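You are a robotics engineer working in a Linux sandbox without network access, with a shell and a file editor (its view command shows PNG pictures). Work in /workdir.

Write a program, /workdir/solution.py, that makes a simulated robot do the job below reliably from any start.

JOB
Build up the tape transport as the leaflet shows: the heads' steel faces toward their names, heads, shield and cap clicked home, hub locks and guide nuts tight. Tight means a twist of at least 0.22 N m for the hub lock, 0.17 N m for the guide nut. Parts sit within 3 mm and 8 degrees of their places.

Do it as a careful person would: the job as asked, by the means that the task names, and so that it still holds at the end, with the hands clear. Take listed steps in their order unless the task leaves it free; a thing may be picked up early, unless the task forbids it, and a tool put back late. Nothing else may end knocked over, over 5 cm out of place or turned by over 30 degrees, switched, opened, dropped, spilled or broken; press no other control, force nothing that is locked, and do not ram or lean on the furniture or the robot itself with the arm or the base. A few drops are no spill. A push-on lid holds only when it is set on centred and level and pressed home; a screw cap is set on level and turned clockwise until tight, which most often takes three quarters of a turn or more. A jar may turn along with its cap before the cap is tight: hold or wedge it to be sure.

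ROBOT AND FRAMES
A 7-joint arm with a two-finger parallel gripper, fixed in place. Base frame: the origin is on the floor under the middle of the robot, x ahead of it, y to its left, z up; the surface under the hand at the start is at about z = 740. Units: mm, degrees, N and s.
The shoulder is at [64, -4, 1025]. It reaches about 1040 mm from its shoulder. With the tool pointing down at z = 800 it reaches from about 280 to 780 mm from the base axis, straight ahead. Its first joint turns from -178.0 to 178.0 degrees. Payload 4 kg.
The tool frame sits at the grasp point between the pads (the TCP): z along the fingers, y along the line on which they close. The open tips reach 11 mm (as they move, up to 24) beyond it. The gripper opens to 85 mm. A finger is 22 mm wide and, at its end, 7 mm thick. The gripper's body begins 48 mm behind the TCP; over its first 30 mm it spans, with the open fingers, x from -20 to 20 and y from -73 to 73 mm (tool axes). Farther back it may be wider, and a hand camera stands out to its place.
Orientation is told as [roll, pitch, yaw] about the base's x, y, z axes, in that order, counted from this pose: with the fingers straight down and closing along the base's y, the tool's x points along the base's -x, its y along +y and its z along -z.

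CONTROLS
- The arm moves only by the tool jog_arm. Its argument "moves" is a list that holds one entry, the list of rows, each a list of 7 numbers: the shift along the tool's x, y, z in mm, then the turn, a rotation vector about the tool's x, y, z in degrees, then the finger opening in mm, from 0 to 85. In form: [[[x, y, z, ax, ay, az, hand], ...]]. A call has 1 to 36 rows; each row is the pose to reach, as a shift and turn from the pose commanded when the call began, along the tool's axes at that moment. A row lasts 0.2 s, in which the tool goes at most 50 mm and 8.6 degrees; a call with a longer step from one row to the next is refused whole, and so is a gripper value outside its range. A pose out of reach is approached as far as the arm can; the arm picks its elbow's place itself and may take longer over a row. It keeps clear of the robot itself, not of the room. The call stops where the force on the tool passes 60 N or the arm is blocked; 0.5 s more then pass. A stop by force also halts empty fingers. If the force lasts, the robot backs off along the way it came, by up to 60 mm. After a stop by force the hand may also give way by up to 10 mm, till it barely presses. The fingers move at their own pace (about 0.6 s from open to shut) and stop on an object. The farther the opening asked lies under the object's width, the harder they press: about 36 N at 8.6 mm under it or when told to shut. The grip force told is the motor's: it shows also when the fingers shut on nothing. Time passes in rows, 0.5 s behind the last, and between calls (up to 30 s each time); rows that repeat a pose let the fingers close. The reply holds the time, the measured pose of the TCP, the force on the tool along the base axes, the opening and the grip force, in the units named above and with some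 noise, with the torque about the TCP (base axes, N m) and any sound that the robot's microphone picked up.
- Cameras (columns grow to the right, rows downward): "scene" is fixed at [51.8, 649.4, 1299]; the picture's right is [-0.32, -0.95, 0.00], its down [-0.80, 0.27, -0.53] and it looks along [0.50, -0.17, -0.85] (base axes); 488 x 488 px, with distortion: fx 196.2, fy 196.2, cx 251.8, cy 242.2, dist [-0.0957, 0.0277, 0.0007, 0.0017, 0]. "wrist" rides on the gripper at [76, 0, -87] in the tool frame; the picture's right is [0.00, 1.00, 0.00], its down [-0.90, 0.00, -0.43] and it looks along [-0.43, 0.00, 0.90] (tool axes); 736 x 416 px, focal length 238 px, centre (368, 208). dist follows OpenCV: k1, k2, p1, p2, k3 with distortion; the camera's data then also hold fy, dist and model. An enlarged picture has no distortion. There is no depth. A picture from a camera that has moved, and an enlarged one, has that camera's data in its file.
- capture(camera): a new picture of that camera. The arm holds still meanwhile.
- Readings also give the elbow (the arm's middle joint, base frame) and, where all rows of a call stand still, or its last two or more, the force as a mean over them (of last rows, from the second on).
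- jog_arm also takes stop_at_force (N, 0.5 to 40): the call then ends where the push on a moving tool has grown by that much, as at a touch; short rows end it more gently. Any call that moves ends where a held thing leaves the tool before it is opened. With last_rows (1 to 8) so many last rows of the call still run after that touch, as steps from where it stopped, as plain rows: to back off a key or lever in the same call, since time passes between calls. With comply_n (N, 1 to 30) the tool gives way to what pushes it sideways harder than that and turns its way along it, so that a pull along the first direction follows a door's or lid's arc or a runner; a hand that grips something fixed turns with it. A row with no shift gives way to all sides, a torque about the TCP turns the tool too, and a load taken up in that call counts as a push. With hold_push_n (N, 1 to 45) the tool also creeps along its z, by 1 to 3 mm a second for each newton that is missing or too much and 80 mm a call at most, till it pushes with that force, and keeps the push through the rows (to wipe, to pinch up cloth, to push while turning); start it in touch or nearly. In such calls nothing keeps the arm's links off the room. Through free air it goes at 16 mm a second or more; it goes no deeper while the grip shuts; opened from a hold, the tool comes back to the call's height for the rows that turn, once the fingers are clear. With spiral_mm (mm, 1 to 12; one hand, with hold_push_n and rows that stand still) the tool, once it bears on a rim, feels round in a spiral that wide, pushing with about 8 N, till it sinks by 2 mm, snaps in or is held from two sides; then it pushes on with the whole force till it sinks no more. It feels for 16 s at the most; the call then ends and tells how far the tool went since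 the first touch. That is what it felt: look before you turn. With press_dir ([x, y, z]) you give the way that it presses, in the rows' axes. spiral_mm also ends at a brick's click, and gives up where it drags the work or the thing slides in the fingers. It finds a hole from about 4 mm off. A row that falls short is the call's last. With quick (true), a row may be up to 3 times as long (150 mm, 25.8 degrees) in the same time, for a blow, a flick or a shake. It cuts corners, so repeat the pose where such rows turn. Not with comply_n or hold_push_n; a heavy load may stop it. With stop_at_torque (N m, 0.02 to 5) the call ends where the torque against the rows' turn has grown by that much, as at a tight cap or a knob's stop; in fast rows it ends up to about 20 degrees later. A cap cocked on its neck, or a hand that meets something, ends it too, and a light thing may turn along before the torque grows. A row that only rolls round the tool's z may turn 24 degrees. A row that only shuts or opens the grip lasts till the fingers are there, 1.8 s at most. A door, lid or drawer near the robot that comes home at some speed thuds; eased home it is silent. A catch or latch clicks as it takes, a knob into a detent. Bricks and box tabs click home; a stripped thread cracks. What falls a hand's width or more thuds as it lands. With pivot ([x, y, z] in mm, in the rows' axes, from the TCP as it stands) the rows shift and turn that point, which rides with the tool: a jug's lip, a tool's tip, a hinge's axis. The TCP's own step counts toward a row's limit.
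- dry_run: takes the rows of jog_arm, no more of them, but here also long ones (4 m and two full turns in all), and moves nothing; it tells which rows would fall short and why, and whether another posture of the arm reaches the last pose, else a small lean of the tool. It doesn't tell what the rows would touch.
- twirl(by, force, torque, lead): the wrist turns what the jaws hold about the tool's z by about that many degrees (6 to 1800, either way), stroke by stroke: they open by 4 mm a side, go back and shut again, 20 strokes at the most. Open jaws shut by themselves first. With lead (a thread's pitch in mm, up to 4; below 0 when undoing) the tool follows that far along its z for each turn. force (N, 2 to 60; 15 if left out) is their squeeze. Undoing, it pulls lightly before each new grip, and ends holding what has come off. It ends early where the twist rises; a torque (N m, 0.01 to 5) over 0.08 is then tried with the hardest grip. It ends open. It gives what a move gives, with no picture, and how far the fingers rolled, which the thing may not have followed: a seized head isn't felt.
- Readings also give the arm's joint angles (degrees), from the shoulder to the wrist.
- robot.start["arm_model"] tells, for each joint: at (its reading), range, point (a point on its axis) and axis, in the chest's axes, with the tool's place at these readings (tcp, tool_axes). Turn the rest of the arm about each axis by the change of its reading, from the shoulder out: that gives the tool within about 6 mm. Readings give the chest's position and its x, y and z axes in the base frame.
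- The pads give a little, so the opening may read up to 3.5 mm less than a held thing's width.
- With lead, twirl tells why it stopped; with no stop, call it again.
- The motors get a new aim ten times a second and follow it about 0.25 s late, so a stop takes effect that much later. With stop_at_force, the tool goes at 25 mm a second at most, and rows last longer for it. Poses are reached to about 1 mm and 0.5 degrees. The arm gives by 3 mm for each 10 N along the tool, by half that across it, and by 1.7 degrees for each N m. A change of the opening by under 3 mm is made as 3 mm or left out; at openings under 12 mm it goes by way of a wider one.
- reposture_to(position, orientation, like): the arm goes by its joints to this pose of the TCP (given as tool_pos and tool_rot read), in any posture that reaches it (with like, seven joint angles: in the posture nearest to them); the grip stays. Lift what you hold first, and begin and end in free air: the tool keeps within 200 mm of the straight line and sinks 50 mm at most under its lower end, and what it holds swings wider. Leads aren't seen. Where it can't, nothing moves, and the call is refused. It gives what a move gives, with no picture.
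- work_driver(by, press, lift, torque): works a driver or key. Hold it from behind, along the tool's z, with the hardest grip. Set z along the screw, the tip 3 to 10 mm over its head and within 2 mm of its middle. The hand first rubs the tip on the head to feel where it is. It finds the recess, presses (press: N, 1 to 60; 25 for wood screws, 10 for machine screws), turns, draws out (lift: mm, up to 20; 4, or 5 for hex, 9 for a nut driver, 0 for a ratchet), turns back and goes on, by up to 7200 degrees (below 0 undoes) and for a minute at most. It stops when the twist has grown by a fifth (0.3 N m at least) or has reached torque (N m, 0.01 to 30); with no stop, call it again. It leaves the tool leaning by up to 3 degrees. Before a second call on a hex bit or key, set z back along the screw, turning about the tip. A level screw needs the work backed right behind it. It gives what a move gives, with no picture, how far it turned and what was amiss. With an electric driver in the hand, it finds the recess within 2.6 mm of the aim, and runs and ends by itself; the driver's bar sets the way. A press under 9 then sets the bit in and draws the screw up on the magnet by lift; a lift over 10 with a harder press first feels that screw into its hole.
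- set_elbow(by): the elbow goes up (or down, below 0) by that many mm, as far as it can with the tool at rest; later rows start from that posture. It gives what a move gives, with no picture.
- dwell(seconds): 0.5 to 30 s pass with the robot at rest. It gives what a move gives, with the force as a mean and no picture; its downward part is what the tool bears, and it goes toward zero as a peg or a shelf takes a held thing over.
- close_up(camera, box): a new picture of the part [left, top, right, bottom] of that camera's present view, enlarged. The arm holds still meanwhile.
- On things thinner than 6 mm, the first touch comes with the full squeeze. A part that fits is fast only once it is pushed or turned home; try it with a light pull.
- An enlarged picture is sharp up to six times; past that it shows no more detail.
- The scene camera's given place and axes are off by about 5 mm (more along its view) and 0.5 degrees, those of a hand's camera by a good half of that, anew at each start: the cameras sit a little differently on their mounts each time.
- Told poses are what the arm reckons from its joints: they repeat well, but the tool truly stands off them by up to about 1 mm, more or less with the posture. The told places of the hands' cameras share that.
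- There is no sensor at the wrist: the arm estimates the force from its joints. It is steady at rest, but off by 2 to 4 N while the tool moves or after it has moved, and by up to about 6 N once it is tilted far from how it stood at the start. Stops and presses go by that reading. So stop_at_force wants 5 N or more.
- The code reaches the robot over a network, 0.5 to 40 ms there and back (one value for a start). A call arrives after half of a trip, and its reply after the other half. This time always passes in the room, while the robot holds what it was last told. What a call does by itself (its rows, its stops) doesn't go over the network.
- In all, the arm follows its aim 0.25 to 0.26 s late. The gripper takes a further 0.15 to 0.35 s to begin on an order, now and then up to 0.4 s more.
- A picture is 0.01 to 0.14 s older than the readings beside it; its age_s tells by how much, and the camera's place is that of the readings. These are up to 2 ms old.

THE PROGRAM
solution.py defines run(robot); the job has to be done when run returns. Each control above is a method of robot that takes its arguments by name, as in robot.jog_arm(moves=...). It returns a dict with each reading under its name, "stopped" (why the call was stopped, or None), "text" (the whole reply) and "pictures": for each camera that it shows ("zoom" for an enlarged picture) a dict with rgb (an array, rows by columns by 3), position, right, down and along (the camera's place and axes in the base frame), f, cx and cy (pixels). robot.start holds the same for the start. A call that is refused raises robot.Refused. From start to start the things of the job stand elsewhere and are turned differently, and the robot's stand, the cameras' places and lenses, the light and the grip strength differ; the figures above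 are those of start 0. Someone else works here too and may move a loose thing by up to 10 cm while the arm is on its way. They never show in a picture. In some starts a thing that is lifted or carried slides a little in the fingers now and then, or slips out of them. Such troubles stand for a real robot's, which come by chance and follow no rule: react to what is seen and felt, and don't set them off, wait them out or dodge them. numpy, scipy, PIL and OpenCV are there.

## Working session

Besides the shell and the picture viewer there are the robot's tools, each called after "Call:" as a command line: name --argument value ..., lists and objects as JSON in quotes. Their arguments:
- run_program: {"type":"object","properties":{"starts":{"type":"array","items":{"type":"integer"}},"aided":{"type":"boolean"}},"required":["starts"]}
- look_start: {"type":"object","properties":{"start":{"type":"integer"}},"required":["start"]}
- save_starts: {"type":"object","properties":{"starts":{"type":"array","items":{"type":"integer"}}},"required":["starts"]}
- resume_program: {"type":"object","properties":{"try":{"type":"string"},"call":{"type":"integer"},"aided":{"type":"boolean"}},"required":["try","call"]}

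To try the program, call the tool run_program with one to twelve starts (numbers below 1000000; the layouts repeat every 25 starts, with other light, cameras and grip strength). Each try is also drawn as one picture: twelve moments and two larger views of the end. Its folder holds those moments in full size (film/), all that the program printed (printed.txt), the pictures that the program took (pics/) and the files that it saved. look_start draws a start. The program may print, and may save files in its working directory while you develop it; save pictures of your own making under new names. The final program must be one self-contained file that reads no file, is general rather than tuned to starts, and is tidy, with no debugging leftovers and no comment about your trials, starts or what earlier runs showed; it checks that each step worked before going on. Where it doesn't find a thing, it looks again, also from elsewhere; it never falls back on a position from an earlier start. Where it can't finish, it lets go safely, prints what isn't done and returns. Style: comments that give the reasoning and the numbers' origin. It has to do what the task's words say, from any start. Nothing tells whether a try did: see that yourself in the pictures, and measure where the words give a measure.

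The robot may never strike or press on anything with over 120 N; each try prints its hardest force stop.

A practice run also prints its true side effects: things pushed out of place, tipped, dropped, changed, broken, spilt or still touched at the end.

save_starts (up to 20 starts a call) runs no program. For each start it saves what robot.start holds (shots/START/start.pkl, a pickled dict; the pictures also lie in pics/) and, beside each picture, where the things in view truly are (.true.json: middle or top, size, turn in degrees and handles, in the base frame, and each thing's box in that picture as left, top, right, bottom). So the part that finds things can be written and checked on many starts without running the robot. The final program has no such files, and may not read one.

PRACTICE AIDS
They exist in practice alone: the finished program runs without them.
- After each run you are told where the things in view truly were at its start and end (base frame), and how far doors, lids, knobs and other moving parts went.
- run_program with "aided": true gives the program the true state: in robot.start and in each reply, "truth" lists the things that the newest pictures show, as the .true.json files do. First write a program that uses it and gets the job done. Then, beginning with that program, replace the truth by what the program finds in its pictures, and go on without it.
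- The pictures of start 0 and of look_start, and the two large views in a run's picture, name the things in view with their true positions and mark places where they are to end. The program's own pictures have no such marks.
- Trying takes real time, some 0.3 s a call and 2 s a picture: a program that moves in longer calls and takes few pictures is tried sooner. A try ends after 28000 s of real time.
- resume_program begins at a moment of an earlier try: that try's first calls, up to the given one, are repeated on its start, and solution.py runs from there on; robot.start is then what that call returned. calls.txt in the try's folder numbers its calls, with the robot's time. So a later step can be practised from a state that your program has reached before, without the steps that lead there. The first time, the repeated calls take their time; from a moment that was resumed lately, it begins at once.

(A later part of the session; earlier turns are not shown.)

```bash
cd /workdir; cat dev/p9_work.py
```

```text
class Finder(Planner):
    """Keeps track of the things: looks at them from close by, and searches for those that have moved."""

    def loose(self, kind=None):
        return [thing for thing in self.things if thing.kind.grips and thing is not self.held
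                and kind in (None, thing.kind) and not (thing.seat and thing.seat.base is DECK)]

    def lose(self, thing):
        self.things.remove(thing)
        self.dropped.add(thing.kind)
        self.held = None

    def look_around(self, point, half, without=None, distance=190, earlier=()):
        """Two enlarged pictures of a point, from directions well apart, also from those of earlier ones."""
        turns = [hanging(outward(point), lean, roll) for lean in (-15, 0, 15, 30, 45) for roll in range(-135, 136, 45)]
        tools = np.array([self.stance(R, point, distance + more) for more in (0, 80) for R in turns])
        eyes, rolls = (tools @ self.camera)[:, :3, 3], self.arm.kin.joints(tools)[:, 6]
        sights = unit(eyes - point)
        costs = self.arm.kin.strain(tools) + np.repeat((0, 1.5), len(turns)) + ((1 - sights[:, 2]) / 0.25) ** 2
        costs[~self.relief(margin=10).clears(tools, self.outline(85), 20)] = np.inf
        for shape, pose in self.covers(without):
            costs += 6 * shape.hides(apply(inv(pose), point), apply(inv(pose), eyes))
        views = []
        for _ in range(2):
            again = sum(10 * np.exp((sights @ unit(view.pose[:3, 3] - point) - 1) / 0.09) for view in (*earlier, *views))
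            best = np.argmin(costs + again + np.abs(rolls - self.arm.reply["joint angles"][6]) / 150)
            if np.isinf(costs[best]):
                raise Setback("a place could not be looked at")
            self.travel(tools[best], None if self.held else 85)
            views.append(self.picture(point, half))
        return views

    def review(self, views, without=None):
        """Corrects the poses of the loose things that two of these pictures show, and forgets those that are gone."""
        for thing in self.loose():
            covers, points = self.covers(thing), apply(thing.pose, thing.shape.points[::10])
            showing = [view for view in views if view.sees(points, covers).mean() > 0.8]
            if thing is not without and not thing.seat and len(showing) > 1:
                pose = settle(thing.shape, thing.pose, showing, covers, reach=4)
                score = judge(thing.kind, pose, showing, covers)
                DEBUG('review', thing.kind.name, round(score, 2), round(thing.score, 2), (pose - thing.pose)[:3, 3])
                if score > 0.8 * thing.kind.sure:
                    thing.pose = self.rested(thing.shape, pose)
                elif score < 0.4 * thing.kind.sure:
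                    self.things.remove(thing)

    def rank(self, thing, views):
        """The ways in which a part may lie at its place, as (score, pose), best first."""
        kind, shape, covers = thing.kind, thing.shape, self.covers(thing)
        starts = [guess for footing in self.footings(kind, thing.middle, thing)
                  for guess in guesses(kind, views, footing, 16, covers, 4 if kind.round else 10)]
        free = [settle(shape, guess, views, covers) for guess in (thing.pose, *starts)]
        ranked = [(0.85 * judge(kind, pose, views, covers), pose) for pose in free]
        for pose in [self.rested(shape, pose) for pose in free] + [self.rested(shape, pose, 15) for pose in free[:2]]:
            pose = fit_pose(shape, pose, views, (2, 1.2, 0.6), covers, (pose, np.eye(4), RESTING))
            ranked.append((judge(kind, pose, views, covers), pose))
        return sorted(ranked, key=lambda found: -found[0])

    def inspect(self, thing):
        """Finds a loose part's pose from close by, from more and more sides until no other pose comes near it."""
        kind, views = thing.kind, []
        for _ in range(3):
            views += self.look_around(thing.middle, thing.shape.size + 60, thing, earlier=views)
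            self.review(views[-2:], thing)
            (score, pose), *others = self.rank(thing, views)
            rival = max((other for other, T in others if min(apart(T, U)[1] for U in pose @ kind.alike) > 25), default=0)
            DEBUG('inspect', thing, score, pose, views, self, rival)
            if score < 0.5 * kind.sure or score > max(1.25 * rival, 0.85 * kind.sure):
                break
        twins = [other for other in self.things if other.kind is kind and other is not thing]
        if score < 0.7 * kind.sure or any(np.linalg.norm(other.middle - apply(pose, thing.shape.middle)) < 5 for other in twins):
            self.things.remove(thing)
            self.mistaken.append(thing)
            raise Setback(f"the {kind.name} is not where it was", None if thing.doubtful else thing.middle)
        thing.pose, thing.score, thing.doubtful = pose, score, False

    def search(self, place=None):
        """Looks for the things whose places are not known: round a place, or over the whole table."""
        views = self.overview(self.vantage)[0] if place is None else self.look_around(self.ground(place), 190, distance=300)
        self.review(views)
        self.take_stock(views, self.first_views if place is None else None)
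        DEBUG('search', self, views)

    def choose(self, seat):
        """The loose part of the right kind that lies nearest to its seat; those that gave trouble come last."""
        ring = [(-250, 0), (250, 0), (0, -150), (0, 170), (-380, -120), (380, -120), (-420, 140), (420, 140), (-560, 0), (560, 0)]
        for place in (None, *apply(self.mat.pose, [(x, y, 0) for x, y in ring])):
            if not self.loose(seat.kind) and (place is None or np.hypot(*place[:2]) < 1000):
                self.search(place)
        if not self.loose(seat.kind):
            self.mistaken.clear()
            raise Setback(f"no {seat.kind.name} was found", weight=5)
        return min(self.loose(seat.kind), key=lambda thing: np.linalg.norm(thing.middle - self.seat_pose(seat)[:3, 3])
                   + 1000 * sum(np.linalg.norm(thing.middle - T[:3, 3]) < 45 for T in self.snags))

    def locate(self, base, views, guess=None):
        """Measures where the deck or the rack stands, and tells whether that worked; what sits on it goes along."""
        covers, guess = self.covers(base), base.pose if guess is None else guess
        slides = (0,) if base is self.deck else range(-18, 19, 6)       # the rack's long edges fit anywhere along it
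        poses = [fit_pose(base.shape, T, views, (3, 2, 1.2, 0.8, 0.5), covers, (T, T, STANDING))
                 for T in (guess @ shift(x) for x in slides)]
        score, pose = max(((edge_support(base.shape, T, views, covers, least=0.03), T) for T in poses), key=lambda found: found[0])
        DEBUG('locate', base, score, pose, views, covers, self)
        if score > 0.4:
            for thing in self.things:
                if thing.seat and thing.seat.base is base.kind:
                    thing.pose = pose @ inv(base.pose) @ thing.pose
            base.pose = pose
        return score > 0.4

    def find_again(self, base):
        """Looks for the deck or the rack from high above."""
        views = self.look_around(base.middle, base.shape.size + 80, base, distance=340)
        if not self.locate(base, views):
            _, guess = identify(base.kind, views, np.r_[base.middle[:2], MAT_TOP], 120)[0]
            if not self.locate(base, views, guess):
                raise Setback(f"the {base.kind.name} was not found")

    def height_on(self, thing, seat):
        """How far above its seat the camera finds a part."""
        home, covers, found = self.seat_pose(seat), self.covers(thing), []
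        views = self.look_around(thing.middle, 1.5 * thing.shape.size + 30, thing)
        for height in np.arange(0, seat.depth + 3, 3):
            guess = home @ shift(z=height)
            pose = fit_pose(thing.shape, guess, views, (2, 1.2, 0.7), covers, (guess, guess, SEATED))
            found.append((edge_support(thing.shape, pose, views, covers, slack=0.7), pose))
        score, pose = max(found, key=lambda item: item[0])
        DEBUG('verify', thing, score, home, pose, views, self, [round(s, 2) for s, _ in found])
        x, y, height = apply(inv(home), pose[:3, 3])
        if not thing.fast and (score < 0.45 or math.hypot(x, y) > 3.5):       # about 0.75 if it is there, 0.2 if not
            thing.seat = None          # it most likely lies close by, and is looked for there first
            self.dropped.add(thing.kind)
            raise Setback(f"the {thing.kind.name} is not on its seat")
        thing.pose = home @ shift(z=height * (height > 1.5))
        return height


class Fitter(Finder):
    """Takes the parts and fits them, and checks each step by camera and by feel."""

    thickness = 0.0        # the opening read with the part in the hand

    def slipped(self):
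        return self.arm.width < self.thickness - 4

    def close_in(self, T, axis):
        """Friction leaves the tool about 0.4 mm beside its aim; where it is more, a nudge takes that out."""
        arm = self.arm
        if not arm.follow(line(arm.aim, T, 12) + [T]):
            raise Setback("the hand was stopped on its way down", T[:3, 3])
        for _ in range(3):
            miss = T[:3, 3] - arm.pose[:3, 3]
            if np.linalg.norm(np.cross(miss, axis)) < 0.5:
                break
            aim = frame(p=0.7 * miss) @ arm.aim
            arm.follow([along(axis, 2, aim), aim, aim])
        DEBUG('close', T, self)

    def descend(self, tool):
        """Brings the open fingers down round a part, feeling for anything in their way."""
        arm = self.arm
        for force in (8, 12):          # the second try rules out a stop by the force reading's own drift
            if arm.pose[2, 3] < tool[2, 3] + 23 or arm.move(shift(z=22) @ tool, 10, stop_at_force=force):
                arm.move(frame(p=(tool - arm.pose)[:3, 3]) @ arm.aim, 2.5, stop_at_force=force)
            DEBUG('down', tool, self)
            if apart(arm.pose, tool)[0] < 2.5:
                return
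        self.snags.append(tool)
        raise Setback("the fingers met something", tool[:3, 3])

    def pick(self, thing, start, grasp, thickness, opening):
        arm, covers, name = self.arm, self.covers(thing), thing.kind.name
        self.travel(shift(z=40) @ start @ grasp, opening)
        view = self.picture(thing.middle, 1.8 * thing.shape.size + 8)
        pose = fit_pose(thing.shape, start, [view], (2.5, 1.5, 0.9, 0.5), covers, (start, np.eye(4), RESTING))
        score = judge(thing.kind, pose, [view], covers)
        DEBUG('last', thing, score, start, pose, view, self)
        if score < 0.45 * thing.score or apart(pose, start)[0] > 3.5:
            self.snags.append(start @ grasp)
            raise Setback(f"the {name} has moved")
        tool = frame(p=(pose - start)[:3, 3]) @ start @ grasp
        self.descend(tool)
        arm.grip(max(thickness - 9, 0))
        DEBUG('grip', thickness, self)
        if not -3.5 < arm.width - thickness < 2:
            arm.grip(opening)
            self.snags.append(tool)
            raise Setback(f"the {name} did not lie right between the fingers")
        x, _, z = apply(inv(arm.pose), tool[:3, 3])
        self.held, self.hold, self.thickness, thing.seat = thing, shift(x=x, z=z) @ inv(grasp), arm.width, None
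        arm.clicked, self.taken = False, None
        arm.move(shift(z=25) @ arm.aim, 6)

    def check_hold(self, view):
        """Measures how the part lies between the pads, which fix all but its slide and turn along them."""
        thing, tool, covers = self.held, self.arm.pose, self.covers()
        known, _ = tool @ self.hold, view.covers.pop()
        middle = frame(p=apply(self.hold, thing.shape.middle))

        def fitted(guess, spreads):
            pose = fit_pose(thing.shape, guess, [view], (2.5, 1.5, 0.9, 0.5), covers, (guess, tool, spreads))
            return edge_support(thing.shape, pose, [view], covers), pose

        score, pose = fitted(known, GRIPPED)
        fits = [(score + 0.08, pose)]
        if score < 0.55 or apart(pose, known)[0] > 2.5:
            fits += [fitted(tool @ middle @ frame(turn(Y, pitch), (x, 0, 0)) @ inv(middle) @ self.hold, SLID)
                     for x in range(-9, 10, 3) for pitch in (-24, -12, 0, 12, 24)]
        if thing.kind in HEADS:
            fits.append(fitted(known @ frame(turn(UP, 180), (0, -2, 0)), GRIPPED))       # face and back mistaken
        score, pose = max(fits, key=lambda found: found[0])
        DEBUG('hold', thing, score, known, pose, view, self)
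        self.hold = inv(tool) @ pose
        view.covers.append((thing.shape, pose))

    def line_up(self, base, local, depth):
        """Brings the held part over its place on a base, measures both, and gives the tool's pose for that place."""
        arm = self.arm
        height = max(depth + 12, 62 - local[2, 3]) if base is self.deck else depth + 12       # the posts are 52 mm high
        for found in (base is self.mat, True):
            hover = along(base.pose[:3, 2], height, base.pose @ local @ inv(self.hold))
            if not self.slipped():
                self.travel(hover, least_rise=max(0, hover[2, 3] - arm.aim[2, 3]))
            if self.slipped():
                raise Setback(f"the {self.held.kind.name} slipped out")
            view = self.picture(apply(arm.pose @ self.hold, self.held.shape.middle), 1.8 * self.held.shape.size + 10)
            self.check_hold(view)
            if base is self.mat or self.locate(base, [view, self.picture(apply(base.pose, local[:3, 3]), 190)]) or found:
                return base.pose @ local @ inv(self.hold)
            self.find_again(base)

    def put(self, pose, seat):
        """Lowers the held part to a pose on a seat or on the mat, and lets go."""
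        arm, thing, base = self.arm, self.held, self.base_of(seat) if seat else self.mat
        local = inv(base.pose) @ pose
        depth = seat.mouth - local[2, 3] if seat else 0

        def left():
            return axis @ (arm.pose - tool)[:3, 3]

        def on_rim():
            return seat and not arm.clicked and not self.slipped() and left() > depth - seat.entry

        for blind in (False, True, True):
            tool, axis = self.line_up(base, local, depth), base.pose[:3, 2]
            near = along(axis, depth + 4, tool)
            if apart(arm.pose, near)[1] > 30 or not self.relief(margin=0).clears(near[None], hand_points(round(arm.width)), 0)[0]:
                raise Setback(f"the {thing.kind.name} has turned in the fingers")
            self.close_in(near, axis)
            for force in (7, 11):
                if left() > 1.5 and not self.slipped():
                    arm.move(along(axis, -left() - 1.5, arm.aim), 1.3, stop_at_force=force)
                    DEBUG('put', left(), tool, self)
            if not seat and left() > 4 and self.taken is None:       # stopped at a second spot too, it just hangs low
                self.taken = pose[:3, 3]
                raise Setback("something lies on the chosen spot", self.taken)
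            if blind and on_rim():
                arm.feel(-axis, 16 if seat.click else 8)
                DEBUG('put', left(), tool, self)
            beside = np.linalg.norm(np.cross((arm.pose - tool)[:3, 3], axis))
            if seat and seat.click and beside < 4.5 and not self.slipped() and (blind or not on_rim()):
                arm.push(-axis, 36)        # push fits take up to 30 N
                DEBUG('put', left(), tool, self)
            if not on_rim():
                return self.let_go(seat)
        raise Setback(f"the {thing.kind.name} would not go onto its seat")

    def let_go(self, seat):
        arm, thing = self.arm, self.held
        thing.pose = self.seat_pose(seat) if seat else self.rested(thing.shape, arm.pose @ self.hold)
        thing.seat, thing.fast, self.held = seat, arm.clicked and seat is not None and seat.click, None
        arm.grip(self.thickness + 8)
        arm.move(shift(z=30 + (seat.depth if seat else 0)) @ arm.aim, 10)

    def set_down(self):
        """Lays the held part on an open spot of the mat, the way it hangs in the hand."""
        thing = self.held
        goal = self.mat_goal(thing, spins(UP, range(0, 360, 30)) @ (self.arm.pose @ self.hold)[:3, :3])
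        for gap in (0, 4, 10, 20):        # the fingertips may stand out below it
            put = self.landing(self.relief(thing), Goal(shift(z=gap) @ goal.poses, goal.costs), inv(self.hold), self.thickness, 99)
            if put is not None:
                return self.put(*put[1:])
        raise Setback(f"no spot was found for the {thing.kind.name}")

    def nudge(self, thing):
        """Moves a part that the fingers can't get round, and leaves it to be looked for again."""
        arm, (start, stroke) = self.arm, self.plan_nudge(thing, 35)
        self.travel(shift(z=40) @ start, 0)
        self.snags.append(start)
        arm.move(shift(z=2) @ start, 2.5, stop_at_force=7)
        arm.move(shift(z=-2) @ arm.aim)          # on the part's top, 2 mm of the arm's give press with 7 N
        arm.move(frame(p=stroke) @ arm.aim, 4, stop_at_force=15)
        DEBUG('nudged', (arm.pose - start)[:3, 3], arm.reply["force"], arm.reply["stopped"])
        self.lose(thing)
        raise Setback(f"the {thing.kind.name} had to be pushed free", thing.middle + stroke)

    def bring(self, seat):
        """Gets a part onto its seat, by way of the mat or the rack where it has to be taken anew."""
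        for _ in range(4):
            thing = self.choose(seat)
            if thing.seat:
                self.height_on(thing, thing.seat)
            else:
                self.inspect(thing)
            taking, putting = self.plan(thing, seat) or self.nudge(thing)
            self.pick(thing, *taking)
            self.put(*putting)
            if thing.seat is seat:
                return thing
        raise Setback(f"the {seat.kind.name} could not be turned the right way")

    def straddle(self, thing, seat, tips, opening):
        """Brings the fingertips to a height over a seat, with the tool along its post."""
        local = seat.pose @ shift(z=tips + reach_of(opening)) @ frame(spins(UP, range(0, 360, 15)) @ FLIP)
        tools = self.deck.pose @ local
        best = self.cheapest(self.relief(thing, margin=1), tools, self.effort(tools, 25), [opening])
        if best is None:
            raise Setback(f"there is no room for the hand at the {thing.kind.name}")
        self.travel(shift(z=35) @ tools[best], opening)
        self.locate(self.deck, [self.picture(thing.middle, 190)])
        self.descend(self.deck.pose @ local[best])

    def screw(self, thing, seat, height):
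        """Turns a part down its thread until the twist rises; each call gives it two and a half turns."""
        self.straddle(thing, seat, height + 3.5, thing.kind.grips[0][3] + 12)
        for _ in range(3):
            stopped = self.arm.note(self.robot.twirl(by=1800, force=20, torque=seat.torque, lead=seat.pitch))["stopped"]
            DEBUG('screw', seat, self)
            if stopped:
                break
        thing.fast = "torque" in (stopped or "")
        self.arm.move(shift(z=35) @ self.arm.aim, 10)

    def push_home(self, thing, seat, height):
        """Pushes on a part's top with the fingertips, to both sides of its post; tells whether it is home then."""
        arm, home, top = self.arm, self.seat_pose(seat), thing.shape.points[:, 2].max()
        self.straddle(thing, seat, height + top + 5, 12)
        arm.clicked = False
        arm.push(-home[:3, 2], 36 if seat.click else 12)
        left = apply(inv(home) @ arm.pose, reach_of(12) * UP)[2] - top
        DEBUG('pushed', left, self.arm.clicked)
        thing.fast = arm.clicked if seat.click else left < 1.5
        arm.move(shift(z=30 + seat.depth) @ arm.aim, 10)
        return thing.fast

    def fit(self, seat):
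        """One step of the leaflet: done when the camera, the click or the twist says so."""
        thing = next((thing for thing in self.things if thing.seat is seat), None) or self.bring(seat)
        for doubt in (2.5, 2.5, 4):        # the camera may be 2 mm out; a second stop by torque outweighs that
            height = self.height_on(thing, seat)
            if seat.torque:
                if thing.fast and height < doubt:
                    return
                self.screw(thing, seat, height)
            elif thing.fast or (height < 1.5 and not seat.click) or self.push_home(thing, seat, height):
                return
        if not seat.torque:
            thing.seat = None          # it is taken off and put on anew
        raise Setback(f"the {thing.kind.name} did not go home")

    def recover(self, place):
        """Gets the hand free after a setback, and looks at the place where it happened."""
        arm = self.arm
        if self.held and self.slipped():
            thing, place = self.held, apply(arm.pose @ self.hold, self.held.shape.middle)
            seat = next(seat for seat in STEPS if not any(other.seat is seat for other in self.things))
            if seat.kind is thing.kind and np.hypot(*apply(inv(self.seat_pose(seat)), place)[:2]) < 8:
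                return self.let_go(seat)         # it may have dropped onto its post
            self.lose(thing)
        arm.move(arm.raised(arm.aim, 30), 10)
        if place is not None and self.deck:
            self.search(place)
        if self.held:
            self.set_down()

    def persist(self, step, *args):
        """Begins a step again after each setback, up to 20 times; tells whether it got done."""
        place, setbacks = None, 0
        while setbacks < 20:
            try:
                if setbacks:
                    self.recover(place)
                step(*args)
                self.dropped.clear()
                DEBUG('done', self)
                return True
            except (Setback, self.robot.Refused) as trouble:
                print("Setback:", trouble)
                DEBUG('setback', trouble, self)
                place = getattr(trouble, "place", None)
                setbacks += getattr(trouble, "weight", 1)
        return False

    def withdraw(self):
        """Puts down whatever is still in the hand, and lifts the hand clear."""
        arm = self.arm
        if self.held and not self.persist(self.recover, None):
            arm.move(shift(z=MAT_TOP - arm.aim[2, 3]) @ arm.aim, 3, stop_at_force=8)       # on whatever is below
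            arm.grip(self.thickness + 8)
        arm.move(arm.raised(arm.aim, max(1020 - arm.aim[2, 3], 1)))


def run(robot):
    fitter, steps = Fitter(robot), list(STEPS)
    if fitter.persist(fitter.survey):
        while steps and fitter.persist(fitter.fit, steps[0]):
            steps.pop(0)
    fitter.withdraw()
    print("Not fitted: " + ", ".join(seat.kind.name for seat in steps) if steps else "All parts are fitted.")
```

```bash
cd /workdir; cat dev/p0_head.py dev/p1_arm.py dev/p2_cam.py dev/p6_world.py
```

```text
"""Builds up the tape transport with one arm and its wrist camera."""
import contextlib
import functools
import itertools
import math
import re

import cv2
import numpy as np
from scipy import sparse
from scipy.spatial.transform import Rotation

X, Y, UP = np.eye(3)
FLIP = np.diag([-1.0, 1.0, -1.0])        # tool axes at roll = pitch = yaw = 0


def unit(v):
    v = np.asarray(v, float)
    return v / np.maximum(np.linalg.norm(v, axis=-1, keepdims=True), 1e-12)


def turn(axis, degrees):
    return Rotation.from_rotvec(unit(axis) * math.radians(degrees)).as_matrix()


def swing(a, b):
    """The shortest rotation that takes direction a to direction b."""
    axis = np.cross(a, b)
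    if np.linalg.norm(axis) < 1e-9:
        axis = np.cross(a, np.eye(3)[np.argmin(np.abs(a))])
    return turn(axis, angle(a, b))


def angle(a, b):
    return math.degrees(math.acos(np.clip(unit(a) @ unit(b), -1, 1)))


def heading(degrees):
    return np.array([math.cos(math.radians(degrees)), math.sin(math.radians(degrees)), 0.0])


def frame(R=np.eye(3), p=(0, 0, 0)):
    """A pose, or an array of poses, from rotations and places."""
    T = np.zeros(np.broadcast_shapes(np.shape(R)[:-2], np.shape(p)[:-1]) + (4, 4))
    T[..., :3, :3], T[..., :3, 3], T[..., 3, 3] = R, p, 1
    return T


def shift(x=0.0, y=0.0, z=0.0):
    return frame(p=(x, y, z))


def along(axis, distance, T):
    return frame(p=distance * axis) @ T


def inv(T):
    return frame(T[:3, :3].T, -T[:3, :3].T @ T[:3, 3])


def apply(T, points):
    return np.asarray(points, float) @ T[:3, :3].T + T[:3, 3]


def twist(v):
    """A small motion: three shifts in mm, then a rotation vector in radians."""
    return frame(Rotation.from_rotvec(v[3:]).as_matrix(), v[:3])


def apart(A, B):
    """Distance (mm) and angle (degrees) between two poses."""
    cos = (np.trace(A[:3, :3].T @ B[:3, :3]) - 1) / 2
    return np.linalg.norm(A[:3, 3] - B[:3, 3]), math.degrees(math.acos(np.clip(cos, -1, 1)))


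class Setback(Exception):
    """A step did not go as planned; the hand is made free and the step is begun again."""

    def __init__(self, reason, place=None, weight=1):
        super().__init__(reason)
        self.place = place        # where a new look may clear the matter up
        self.weight = weight      # how much of the patience for one step it uses up


def spins(axis, degrees):
    return Rotation.from_rotvec(np.outer(np.radians(degrees), axis)).as_matrix()


class Kinematics:
    """The arm with its elbow up, as a ball shoulder, a hinge and a ball wrist: right to about 1 cm."""

    def __init__(self, start):
        model = start["arm_model"]
        points = np.array(model["point"]) + start["chest position"]
        tcp = np.array(model["tcp"]) + start["chest position"]
        self.shoulder = np.array([points[0, 0], points[0, 1], points[1, 2]])
        self.upper = np.linalg.norm(points[3] - points[1])
        self.fore = np.linalg.norm(points[5] - points[3])
        self.hand = np.linalg.norm(tcp - points[5])
        self.barred = []           # places of the wrist that the arm could not reach

    def wrist(self, T):
        """The wrist's middle, counted from the shoulder."""
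        return T[..., :3, 3] - self.hand * T[..., :3, 2] - self.shoulder

    def spare(self, T):
        return self.upper + self.fore - np.linalg.norm(self.wrist(T), axis=-1)

    def joints(self, T):
        """Joint angles for tool poses (n, 4, 4). Joint 6 keeps its sign: a wrist that goes through straight may flip."""
        x, y, z = self.wrist(T).T
        a, b, d = self.upper, self.fore, np.sqrt(x * x + y * y + z * z)
        q1 = np.degrees(np.arctan2(y, x))
        q2 = np.degrees(np.arctan2(np.hypot(x, y), z) - np.arccos(np.clip((a * a + d * d - b * b) / (2 * a * d), -1, 1)))
        q4 = np.degrees(np.arccos(np.clip((d * d - a * a - b * b) / (2 * a * b), -1, 1)))
        W = (spins(UP, q1) @ spins(Y, q2 + q4)).transpose(0, 2, 1) @ T[:, :3, :3] * (-1, -1, 1)
        q5 = -np.arctan2(W[:, 1, 2], W[:, 0, 2])
        q6 = np.arccos(np.clip(W[:, 2, 2], -1, 1))
        q7 = -np.arctan2(W[:, 2, 1], -W[:, 2, 0])
        return np.c_[q1, q2, 0 * q1, q4, np.degrees(np.c_[q5, q6, q7])]

    def poses(self, q):
        upper = spins(UP, q[:, 0]) @ spins(Y, q[:, 1])
        fore = upper @ spins(Y, q[:, 3])
        R = fore @ spins(UP, -q[:, 4]) @ spins(Y, q[:, 5]) @ spins(UP, -q[:, 6]) * (-1, -1, 1)
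        return frame(R, self.shoulder + self.upper * upper[:, :, 2] + self.fore * fore[:, :, 2] + self.hand * R[:, :, 2])

    def strain(self, T):
        """A cost for each pose that grows toward the joints' ends, full stretch and a straight wrist.

        It also grows as joint 1 nears 95 degrees: from there on the elbow has to dodge the mast on the robot's stand.
        """
        q, wrist = np.abs(self.joints(T)), self.wrist(T)
        shares = np.c_[(q[:, 0] - 80) / 25, (60 - self.spare(T)) / 48, (260 - np.hypot(*wrist[:, :2].T)) / 80,
                       (q[:, 3] - 125) / 15, (q[:, 4] - 80) / 50, (q[:, 5] - 95) / 17, (38 - q[:, 5]) / 20,
                       (q[:, 6] - 100) / 62].clip(0)
        cost = (shares ** 2).sum(1) + 3 * shares[:, 0] ** 2 + (q[:, 6] / 300) ** 2
        for place in self.barred:
            cost += 6 * (np.linalg.norm(wrist - place, axis=1) < 80)
        return np.where(shares.max(1) > 1, np.inf, cost)


def line(A, B, step=40.0):
    """Poses from A to B in rows of at most `step` mm and 7 degrees."""
    gap, turned = apart(A, B)
    n = math.ceil(max(gap / step, turned / 7, 1e-6))
    share = np.arange(1, n + 1)[:, None] / n
    spin = Rotation.from_matrix(A[:3, :3].T @ B[:3, :3]).as_rotvec()
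    return list(frame(A[:3, :3] @ Rotation.from_rotvec(share * spin).as_matrix(), A[:3, 3] + share * (B - A)[:3, 3]))


def paced(path):
    """Rows along a finely sampled path, with a gentle start and stop."""
    length = np.cumsum([0] + [max(np.divide(apart(A, B), (43, 7.6))) for A, B in zip(path, path[1:])])
    n = math.ceil(length[-1] + 1.9)
    speed = np.minimum(1, 0.35 * np.minimum(np.arange(1, n + 1), np.arange(n, 0, -1)))
    marks = np.cumsum(speed) / speed.sum() * length[-1]
    return [path[i] for i in np.searchsorted(length, marks[:-1])] + [path[-1]]


class Arm:
    """Sends the tool through poses, which are 4 x 4 frames in the base frame.

    Rows count from the pose last commanded (`aim`), which friction in the joints leaves some
    tenths of a millimetre from the measured one (`pose`).
    """

    def __init__(self, robot):
        self.robot = robot
        self.kin = Kinematics(robot.start)
        self.opening, self.clicked = 85.0, False
        self.note(robot.start)

    def note(self, reply, aim=None):
        self.reply, self.width = reply, reply["grip_width"]
        R = Rotation.from_euler("xyz", reply["tool_rot"], degrees=True).as_matrix() @ FLIP
        self.pose = frame(R, reply["tool_pos"])
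        self.clicked |= bool(re.search("heard.*snap", reply["text"]))
        self.aim = self.pose if aim is None or reply["stopped"] or "out of reach" in reply["text"] else aim
        return reply

    def follow(self, path, opening=None, **options):
        """Runs the rows; tells whether all of them ran."""
        self.opening = self.opening if opening is None else min(opening, 85.0)
        for poses in np.split(np.array(path), range(36, len(path), 36)):
            steps = inv(self.aim) @ poses
            rows = np.c_[steps[:, :3, 3], Rotation.from_matrix(steps[:, :3, :3]).as_rotvec(degrees=True),
                         np.full(len(steps), self.opening)]
            self.note(self.robot.jog_arm(moves=[rows.tolist()], **options), poses[-1])
            if self.aim is self.pose:
                return False
        return True

    def move(self, T, step=40.0, opening=None, **options):
        return self.follow(line(self.aim, T, step), opening, **options)

    def grip(self, opening):
        self.follow([self.aim], opening)

    def push(self, way, force):
        """Pushes on until something clicks, or with that force; then takes the load off again."""
        for _ in range(6):
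            more = force + way @ self.reply["force"]
            if self.clicked or more < 3 or not self.move(along(way, 7, self.aim), 0.8, stop_at_force=min(max(more, 7), 40)):
                break
            DEBUG('push', self)
        self.move(self.pose)

    def feel(self, way, force):
        """Feels round for the hole, and pushes into it."""
        self.note(self.robot.jog_arm(moves=[[[0, 0, 0, 0, 0, 0, self.opening]] * 4], hold_push_n=force, spiral_mm=4,
                                     press_dir=(way @ self.aim[:3, :3]).tolist()))

    def raised(self, T, rise):
        """A pose lifted, and drawn in where that would take it out of reach."""
        T = shift(z=rise) @ T
        return frame(p=-unit(self.kin.wrist(T) * (1, 1, 0)) * max(0, 15 - self.kin.spare(T))) @ T if rise else T

    def route(self, T, rise, drop):
        """Up, over by the joints' shortest way, which rolls the wrist the right way round, and down."""
        A, B = self.raised(self.aim, rise), self.raised(T, drop)
        qa, qb = self.kin.joints(np.array([A, B]))
        over = self.kin.poses(np.linspace(qa, qb, math.ceil(np.abs(qb - qa).sum() * 3) + 2))
        return [self.aim, *line(self.aim, A, 2)], np.array([A, *over[1:-1], B]), line(B, T, 2)

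    def lift_elbow(self):
        """Rolling the tool swings the elbow aside bit by bit; this brings it back to the top."""
        if abs(self.reply["joint angles"][2]) > 32:
            aim = self.aim
            self.note(self.robot.set_elbow(by=300))
            self.move(aim)

    def tangled(self):
        """Whether the shoulder or the wrist has flipped over, which leaves the joints less room than `Kinematics` reckons."""
        q = self.reply["joint angles"]
        return abs(q[2]) > 110 or q[5] < 0

    def untangle(self):
        """Goes to a plain posture by short stages: first the wrist up high, then its own joints."""
        DEBUG('untangle', self.reply["joint angles"], self.kin.joints(self.pose[None])[0])
        self.move(self.raised(self.aim, max(900 - self.aim[2, 3], 1)))
        now = np.r_[self.kin.joints(self.pose[None])[0, :4], self.reply["joint angles"][4:]]
        usual = np.r_[np.clip(now[0], -80, 80), 24, 0, 79, 0, 77, 0]
        high = np.r_[usual[:4], now[4:]]
        stages = np.vstack([np.linspace(now, high, 3)[1:], np.linspace(high, usual, 5)[1:]])
        for q, T in zip(stages, self.kin.poses(stages)):
            rpy = Rotation.from_matrix(T[:3, :3] @ FLIP).as_euler("xyz", degrees=True)
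            with contextlib.suppress(self.robot.Refused):        # a later stage may still have a way
                self.note(self.robot.reposture_to(position=T[:3, 3].tolist(), orientation=rpy.tolist(), like=q.tolist()))
            DEBUG('stage', q, self.reply["joint angles"], self.pose[:3, 3])


# The colours of the things: middle and half width of the hue (degrees), and the least saturation.
HUES = {"red": (-2, 15, 0.28), "orange": (21, 12, 0.36), "wood": (28, 14, 0.22), "brass": (51, 21, 0.26),
        "green": (138, 40, 0.08), "blue": (220, 22, 0.14)}


def ramp(value, none, full):
    return np.clip((value - none) / (full - none), 0, 1)


def blur(image, sigma):
    return cv2.GaussianBlur(image, (0, 0), sigma)


class View:
    """A picture with its camera; `pose` takes camera axes (right, down, along) to the base frame."""

    def __init__(self, picture, mount=np.eye(4), white=np.ones(3)):
        self.rgb = picture["rgb"]
        self.f, self.fy = picture["f"], picture.get("fy", picture["f"])
        self.centre = np.array([picture["cx"], picture["cy"]], float)
        self.dist = picture.get("dist")
        axes = Rotation.from_matrix(np.c_[picture["right"], picture["down"], picture["along"]]).as_matrix()
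        self.told = frame(axes, picture["position"])
        self.pose = self.told @ mount
        self.white = white
        self.covers = []            # bodies in front of the scene, as (shape, pose)
        self.cached = self.tints = None

    def gradients(self):
        """Colour gradients, evened out between light and shade, and the size of their grain."""
        if self.cached is None:
            image = blur(self.rgb.astype(np.float32), 0.8)
            level = blur(image.mean(2), 6)[..., None]
            gain = 1 / (8 * np.sqrt(level + 20) * 10)
            gx, gy = (cv2.Sobel(image, cv2.CV_32F, *d) * gain for d in ((1, 0), (0, 1)))
            grain = np.median(np.linalg.norm(gx[::3, ::3], axis=2))
            self.cached = gx, gy, max(1.2 * grain, 0.006)
        return self.cached

    def project(self, points):
        local = apply(inv(self.pose), points)
        xy = local[..., :2] / np.maximum(local[..., 2:], 1.0)
        if self.dist is not None:
            k1, k2, p1, p2, k3 = self.dist
            x, y = xy[..., 0], xy[..., 1]
            r2 = x * x + y * y
            gain = 1 + r2 * (k1 + r2 * (k2 + r2 * k3))
            xy = np.stack([x * gain + 2 * p1 * x * y + p2 * (r2 + 2 * x * x),
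                           y * gain + 2 * p2 * x * y + p1 * (r2 + 2 * y * y)], -1)
        return xy * [self.f, self.fy] + self.centre - 0.5

    def ray(self, pixels):
        xy = (np.asarray(pixels, float) + 0.5 - self.centre) / [self.f, self.fy]
        return unit(np.concatenate([xy, np.ones_like(xy[..., :1])], -1) @ self.pose[:3, :3].T)

    def inside(self, pixels, margin=1):
        h, w = self.rgb.shape[:2]
        return ((pixels >= margin) & (pixels <= np.array([w, h]) - 1 - margin)).all(-1)

    def sees(self, points, covers=()):
        """Whether points lie in the picture with none of the covers in front of them."""
        eye = self.pose[:3, 3]
        seen = self.inside(self.project(points), 3) & ((points - eye) @ self.pose[:3, 2] > 30)
        for shape, pose in (*self.covers, *covers):
            local, origin = apply(inv(pose), points[seen]), apply(inv(pose), eye)
            near = np.linalg.norm(np.cross(unit(local - origin), shape.middle - origin), axis=-1) < shape.size
            if near.any():
                near[near] = shape.hides(local[near], origin)
                seen[seen] = ~near
        return seen

    def plan(self, image, points):
        """An image of the picture's size, laid onto a grid of points (rows, columns, 3)."""
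        pixels = self.project(points).astype(np.float32)
        row, column = points.shape[0] // 2, points.shape[1] // 2
        stride = np.linalg.norm(pixels[row, column] - pixels[row, column - 1])
        if stride > 1.2:
            image = blur(image, min(0.4 * stride, 5))
        return cv2.remap(image, pixels, None, cv2.INTER_LINEAR, borderMode=cv2.BORDER_REPLICATE)

    def tint(self, name):
        """How well each pixel suits a colour, from 0 to 1; `white` takes the cast out first."""
        if self.tints is None:
            image = blur(self.rgb.astype(np.float32), 1.0) / self.white.astype(np.float32)
            hue, value = cv2.cvtColor(image, cv2.COLOR_RGB2HSV)[..., 0], image.max(2)
            chroma = value - image.min(2)
            small = cv2.resize(value, None, fx=0.1, fy=0.1, interpolation=cv2.INTER_AREA).clip(0, 255)
            level = cv2.resize(cv2.medianBlur(small.astype(np.uint8), 31), value.shape[::-1]) + np.float32(5)
            rich = chroma / (value + 15)
            self.tints = {key: np.exp(-(((hue - middle + 180) % 360 - 180) / width) ** 4) * ramp(rich, low, low + 0.14)
                          for key, (middle, width, low) in HUES.items()}
            self.tints["black"] = ramp(value / level, 0.85, 0.55) * ramp(chroma / level, 0.16, 0.08)
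            self.tints["steel"] = ramp(rich, 0.28, 0.18)           # mirrors the room: dark or bright
            self.tints["pale"] = self.tints["steel"] * ramp(value / level, 0.7, 1.05)
            self.tints["brass"] = np.maximum(self.tints["brass"], ramp(value - chroma / 2, 195, 220))    # or glare
            self.tints["bright"] = ramp(rich, 0.45, 0.3) * ramp(value / np.percentile(level, 20), 1.2, 1.6)
        return self.tints[name]


class Thing:
    """A thing whose pose is known. `seat` is set while it sits on one, `fast` once it is clicked in or tight."""

    def __init__(self, kind, pose, score=1.0):
        self.kind, self.shape, self.pose, self.score = kind, kind.shape, pose, score
        self.seat = self.cached = None
        self.fast = self.doubtful = False

    @property
    def middle(self):
        return apply(self.pose, self.shape.middle)

    def overlaps(self, other):
        """Whether more than an eighth of either one's skin lies within the other."""
        return np.linalg.norm(self.middle - other.middle) < 2 * (self.shape.size + other.shape.size) and any(
            (b.shape.distance(apply(inv(b.pose) @ a.pose, a.shape.skin[:, :3])) < -1.0).mean() > 0.12
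            for a, b in ((self, other), (other, self)))

    def heights(self):
        """The corner (x, y) and the heights of its top on a 1 mm grid."""
        if self.cached is None or np.abs(self.cached[0] - self.pose)[:3].max() > 1e-3:
            points = apply(self.pose, self.shape.points)
            low, high = np.floor(points.min(0) - 4).astype(int), np.ceil(points.max(0) + 4).astype(int)
            above = np.stack(np.mgrid[low[0]:high[0], low[1]:high[1], high[2]:high[2] + 1], -1)[:, :, 0]
            depth = self.shape.entry(apply(inv(self.pose), above), -self.pose[2, :3])
            self.cached = self.pose, low[:2], (high[2] - depth).astype(np.float32)
        return self.cached[1:]


class Relief:
    """The height of all that stands on the table, widened by a margin; the hand has to stay above it."""

    CORNER = np.array([-700, -1300])

    def __init__(self, things, margin=2):
        self.top = np.full((2100, 2600), TABLE_TOP, np.float32)
        for thing in things:
            corner, heights = thing.heights()
            x, y = corner - self.CORNER
            patch = self.top[x:x + heights.shape[0], y:y + heights.shape[1]]
            np.maximum(patch, heights, out=patch)
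        self.top = cv2.dilate(self.top, cv2.getStructuringElement(cv2.MORPH_ELLIPSE, (2 * margin + 1,) * 2))

    def height(self, points):
        x, y = np.moveaxis(np.rint(points[..., :2] - self.CORNER).astype(int), -1, 0)
        return self.top[x.clip(0, self.top.shape[0] - 1), y.clip(0, self.top.shape[1] - 1)]

    def clears(self, poses, points, gap):
        """For each pose, whether all points that ride with it lie at least `gap` above the relief."""
        left = np.arange(len(poses))
        for chunk in np.split(points, [150, 600]):
            placed = chunk @ poses[left, :3, :3].transpose(0, 2, 1) + poses[left, None, :3, 3]
            left = left[(placed[..., 2] - self.height(placed) >= gap).all(1)]
        return np.isin(np.arange(len(poses)), left)
```

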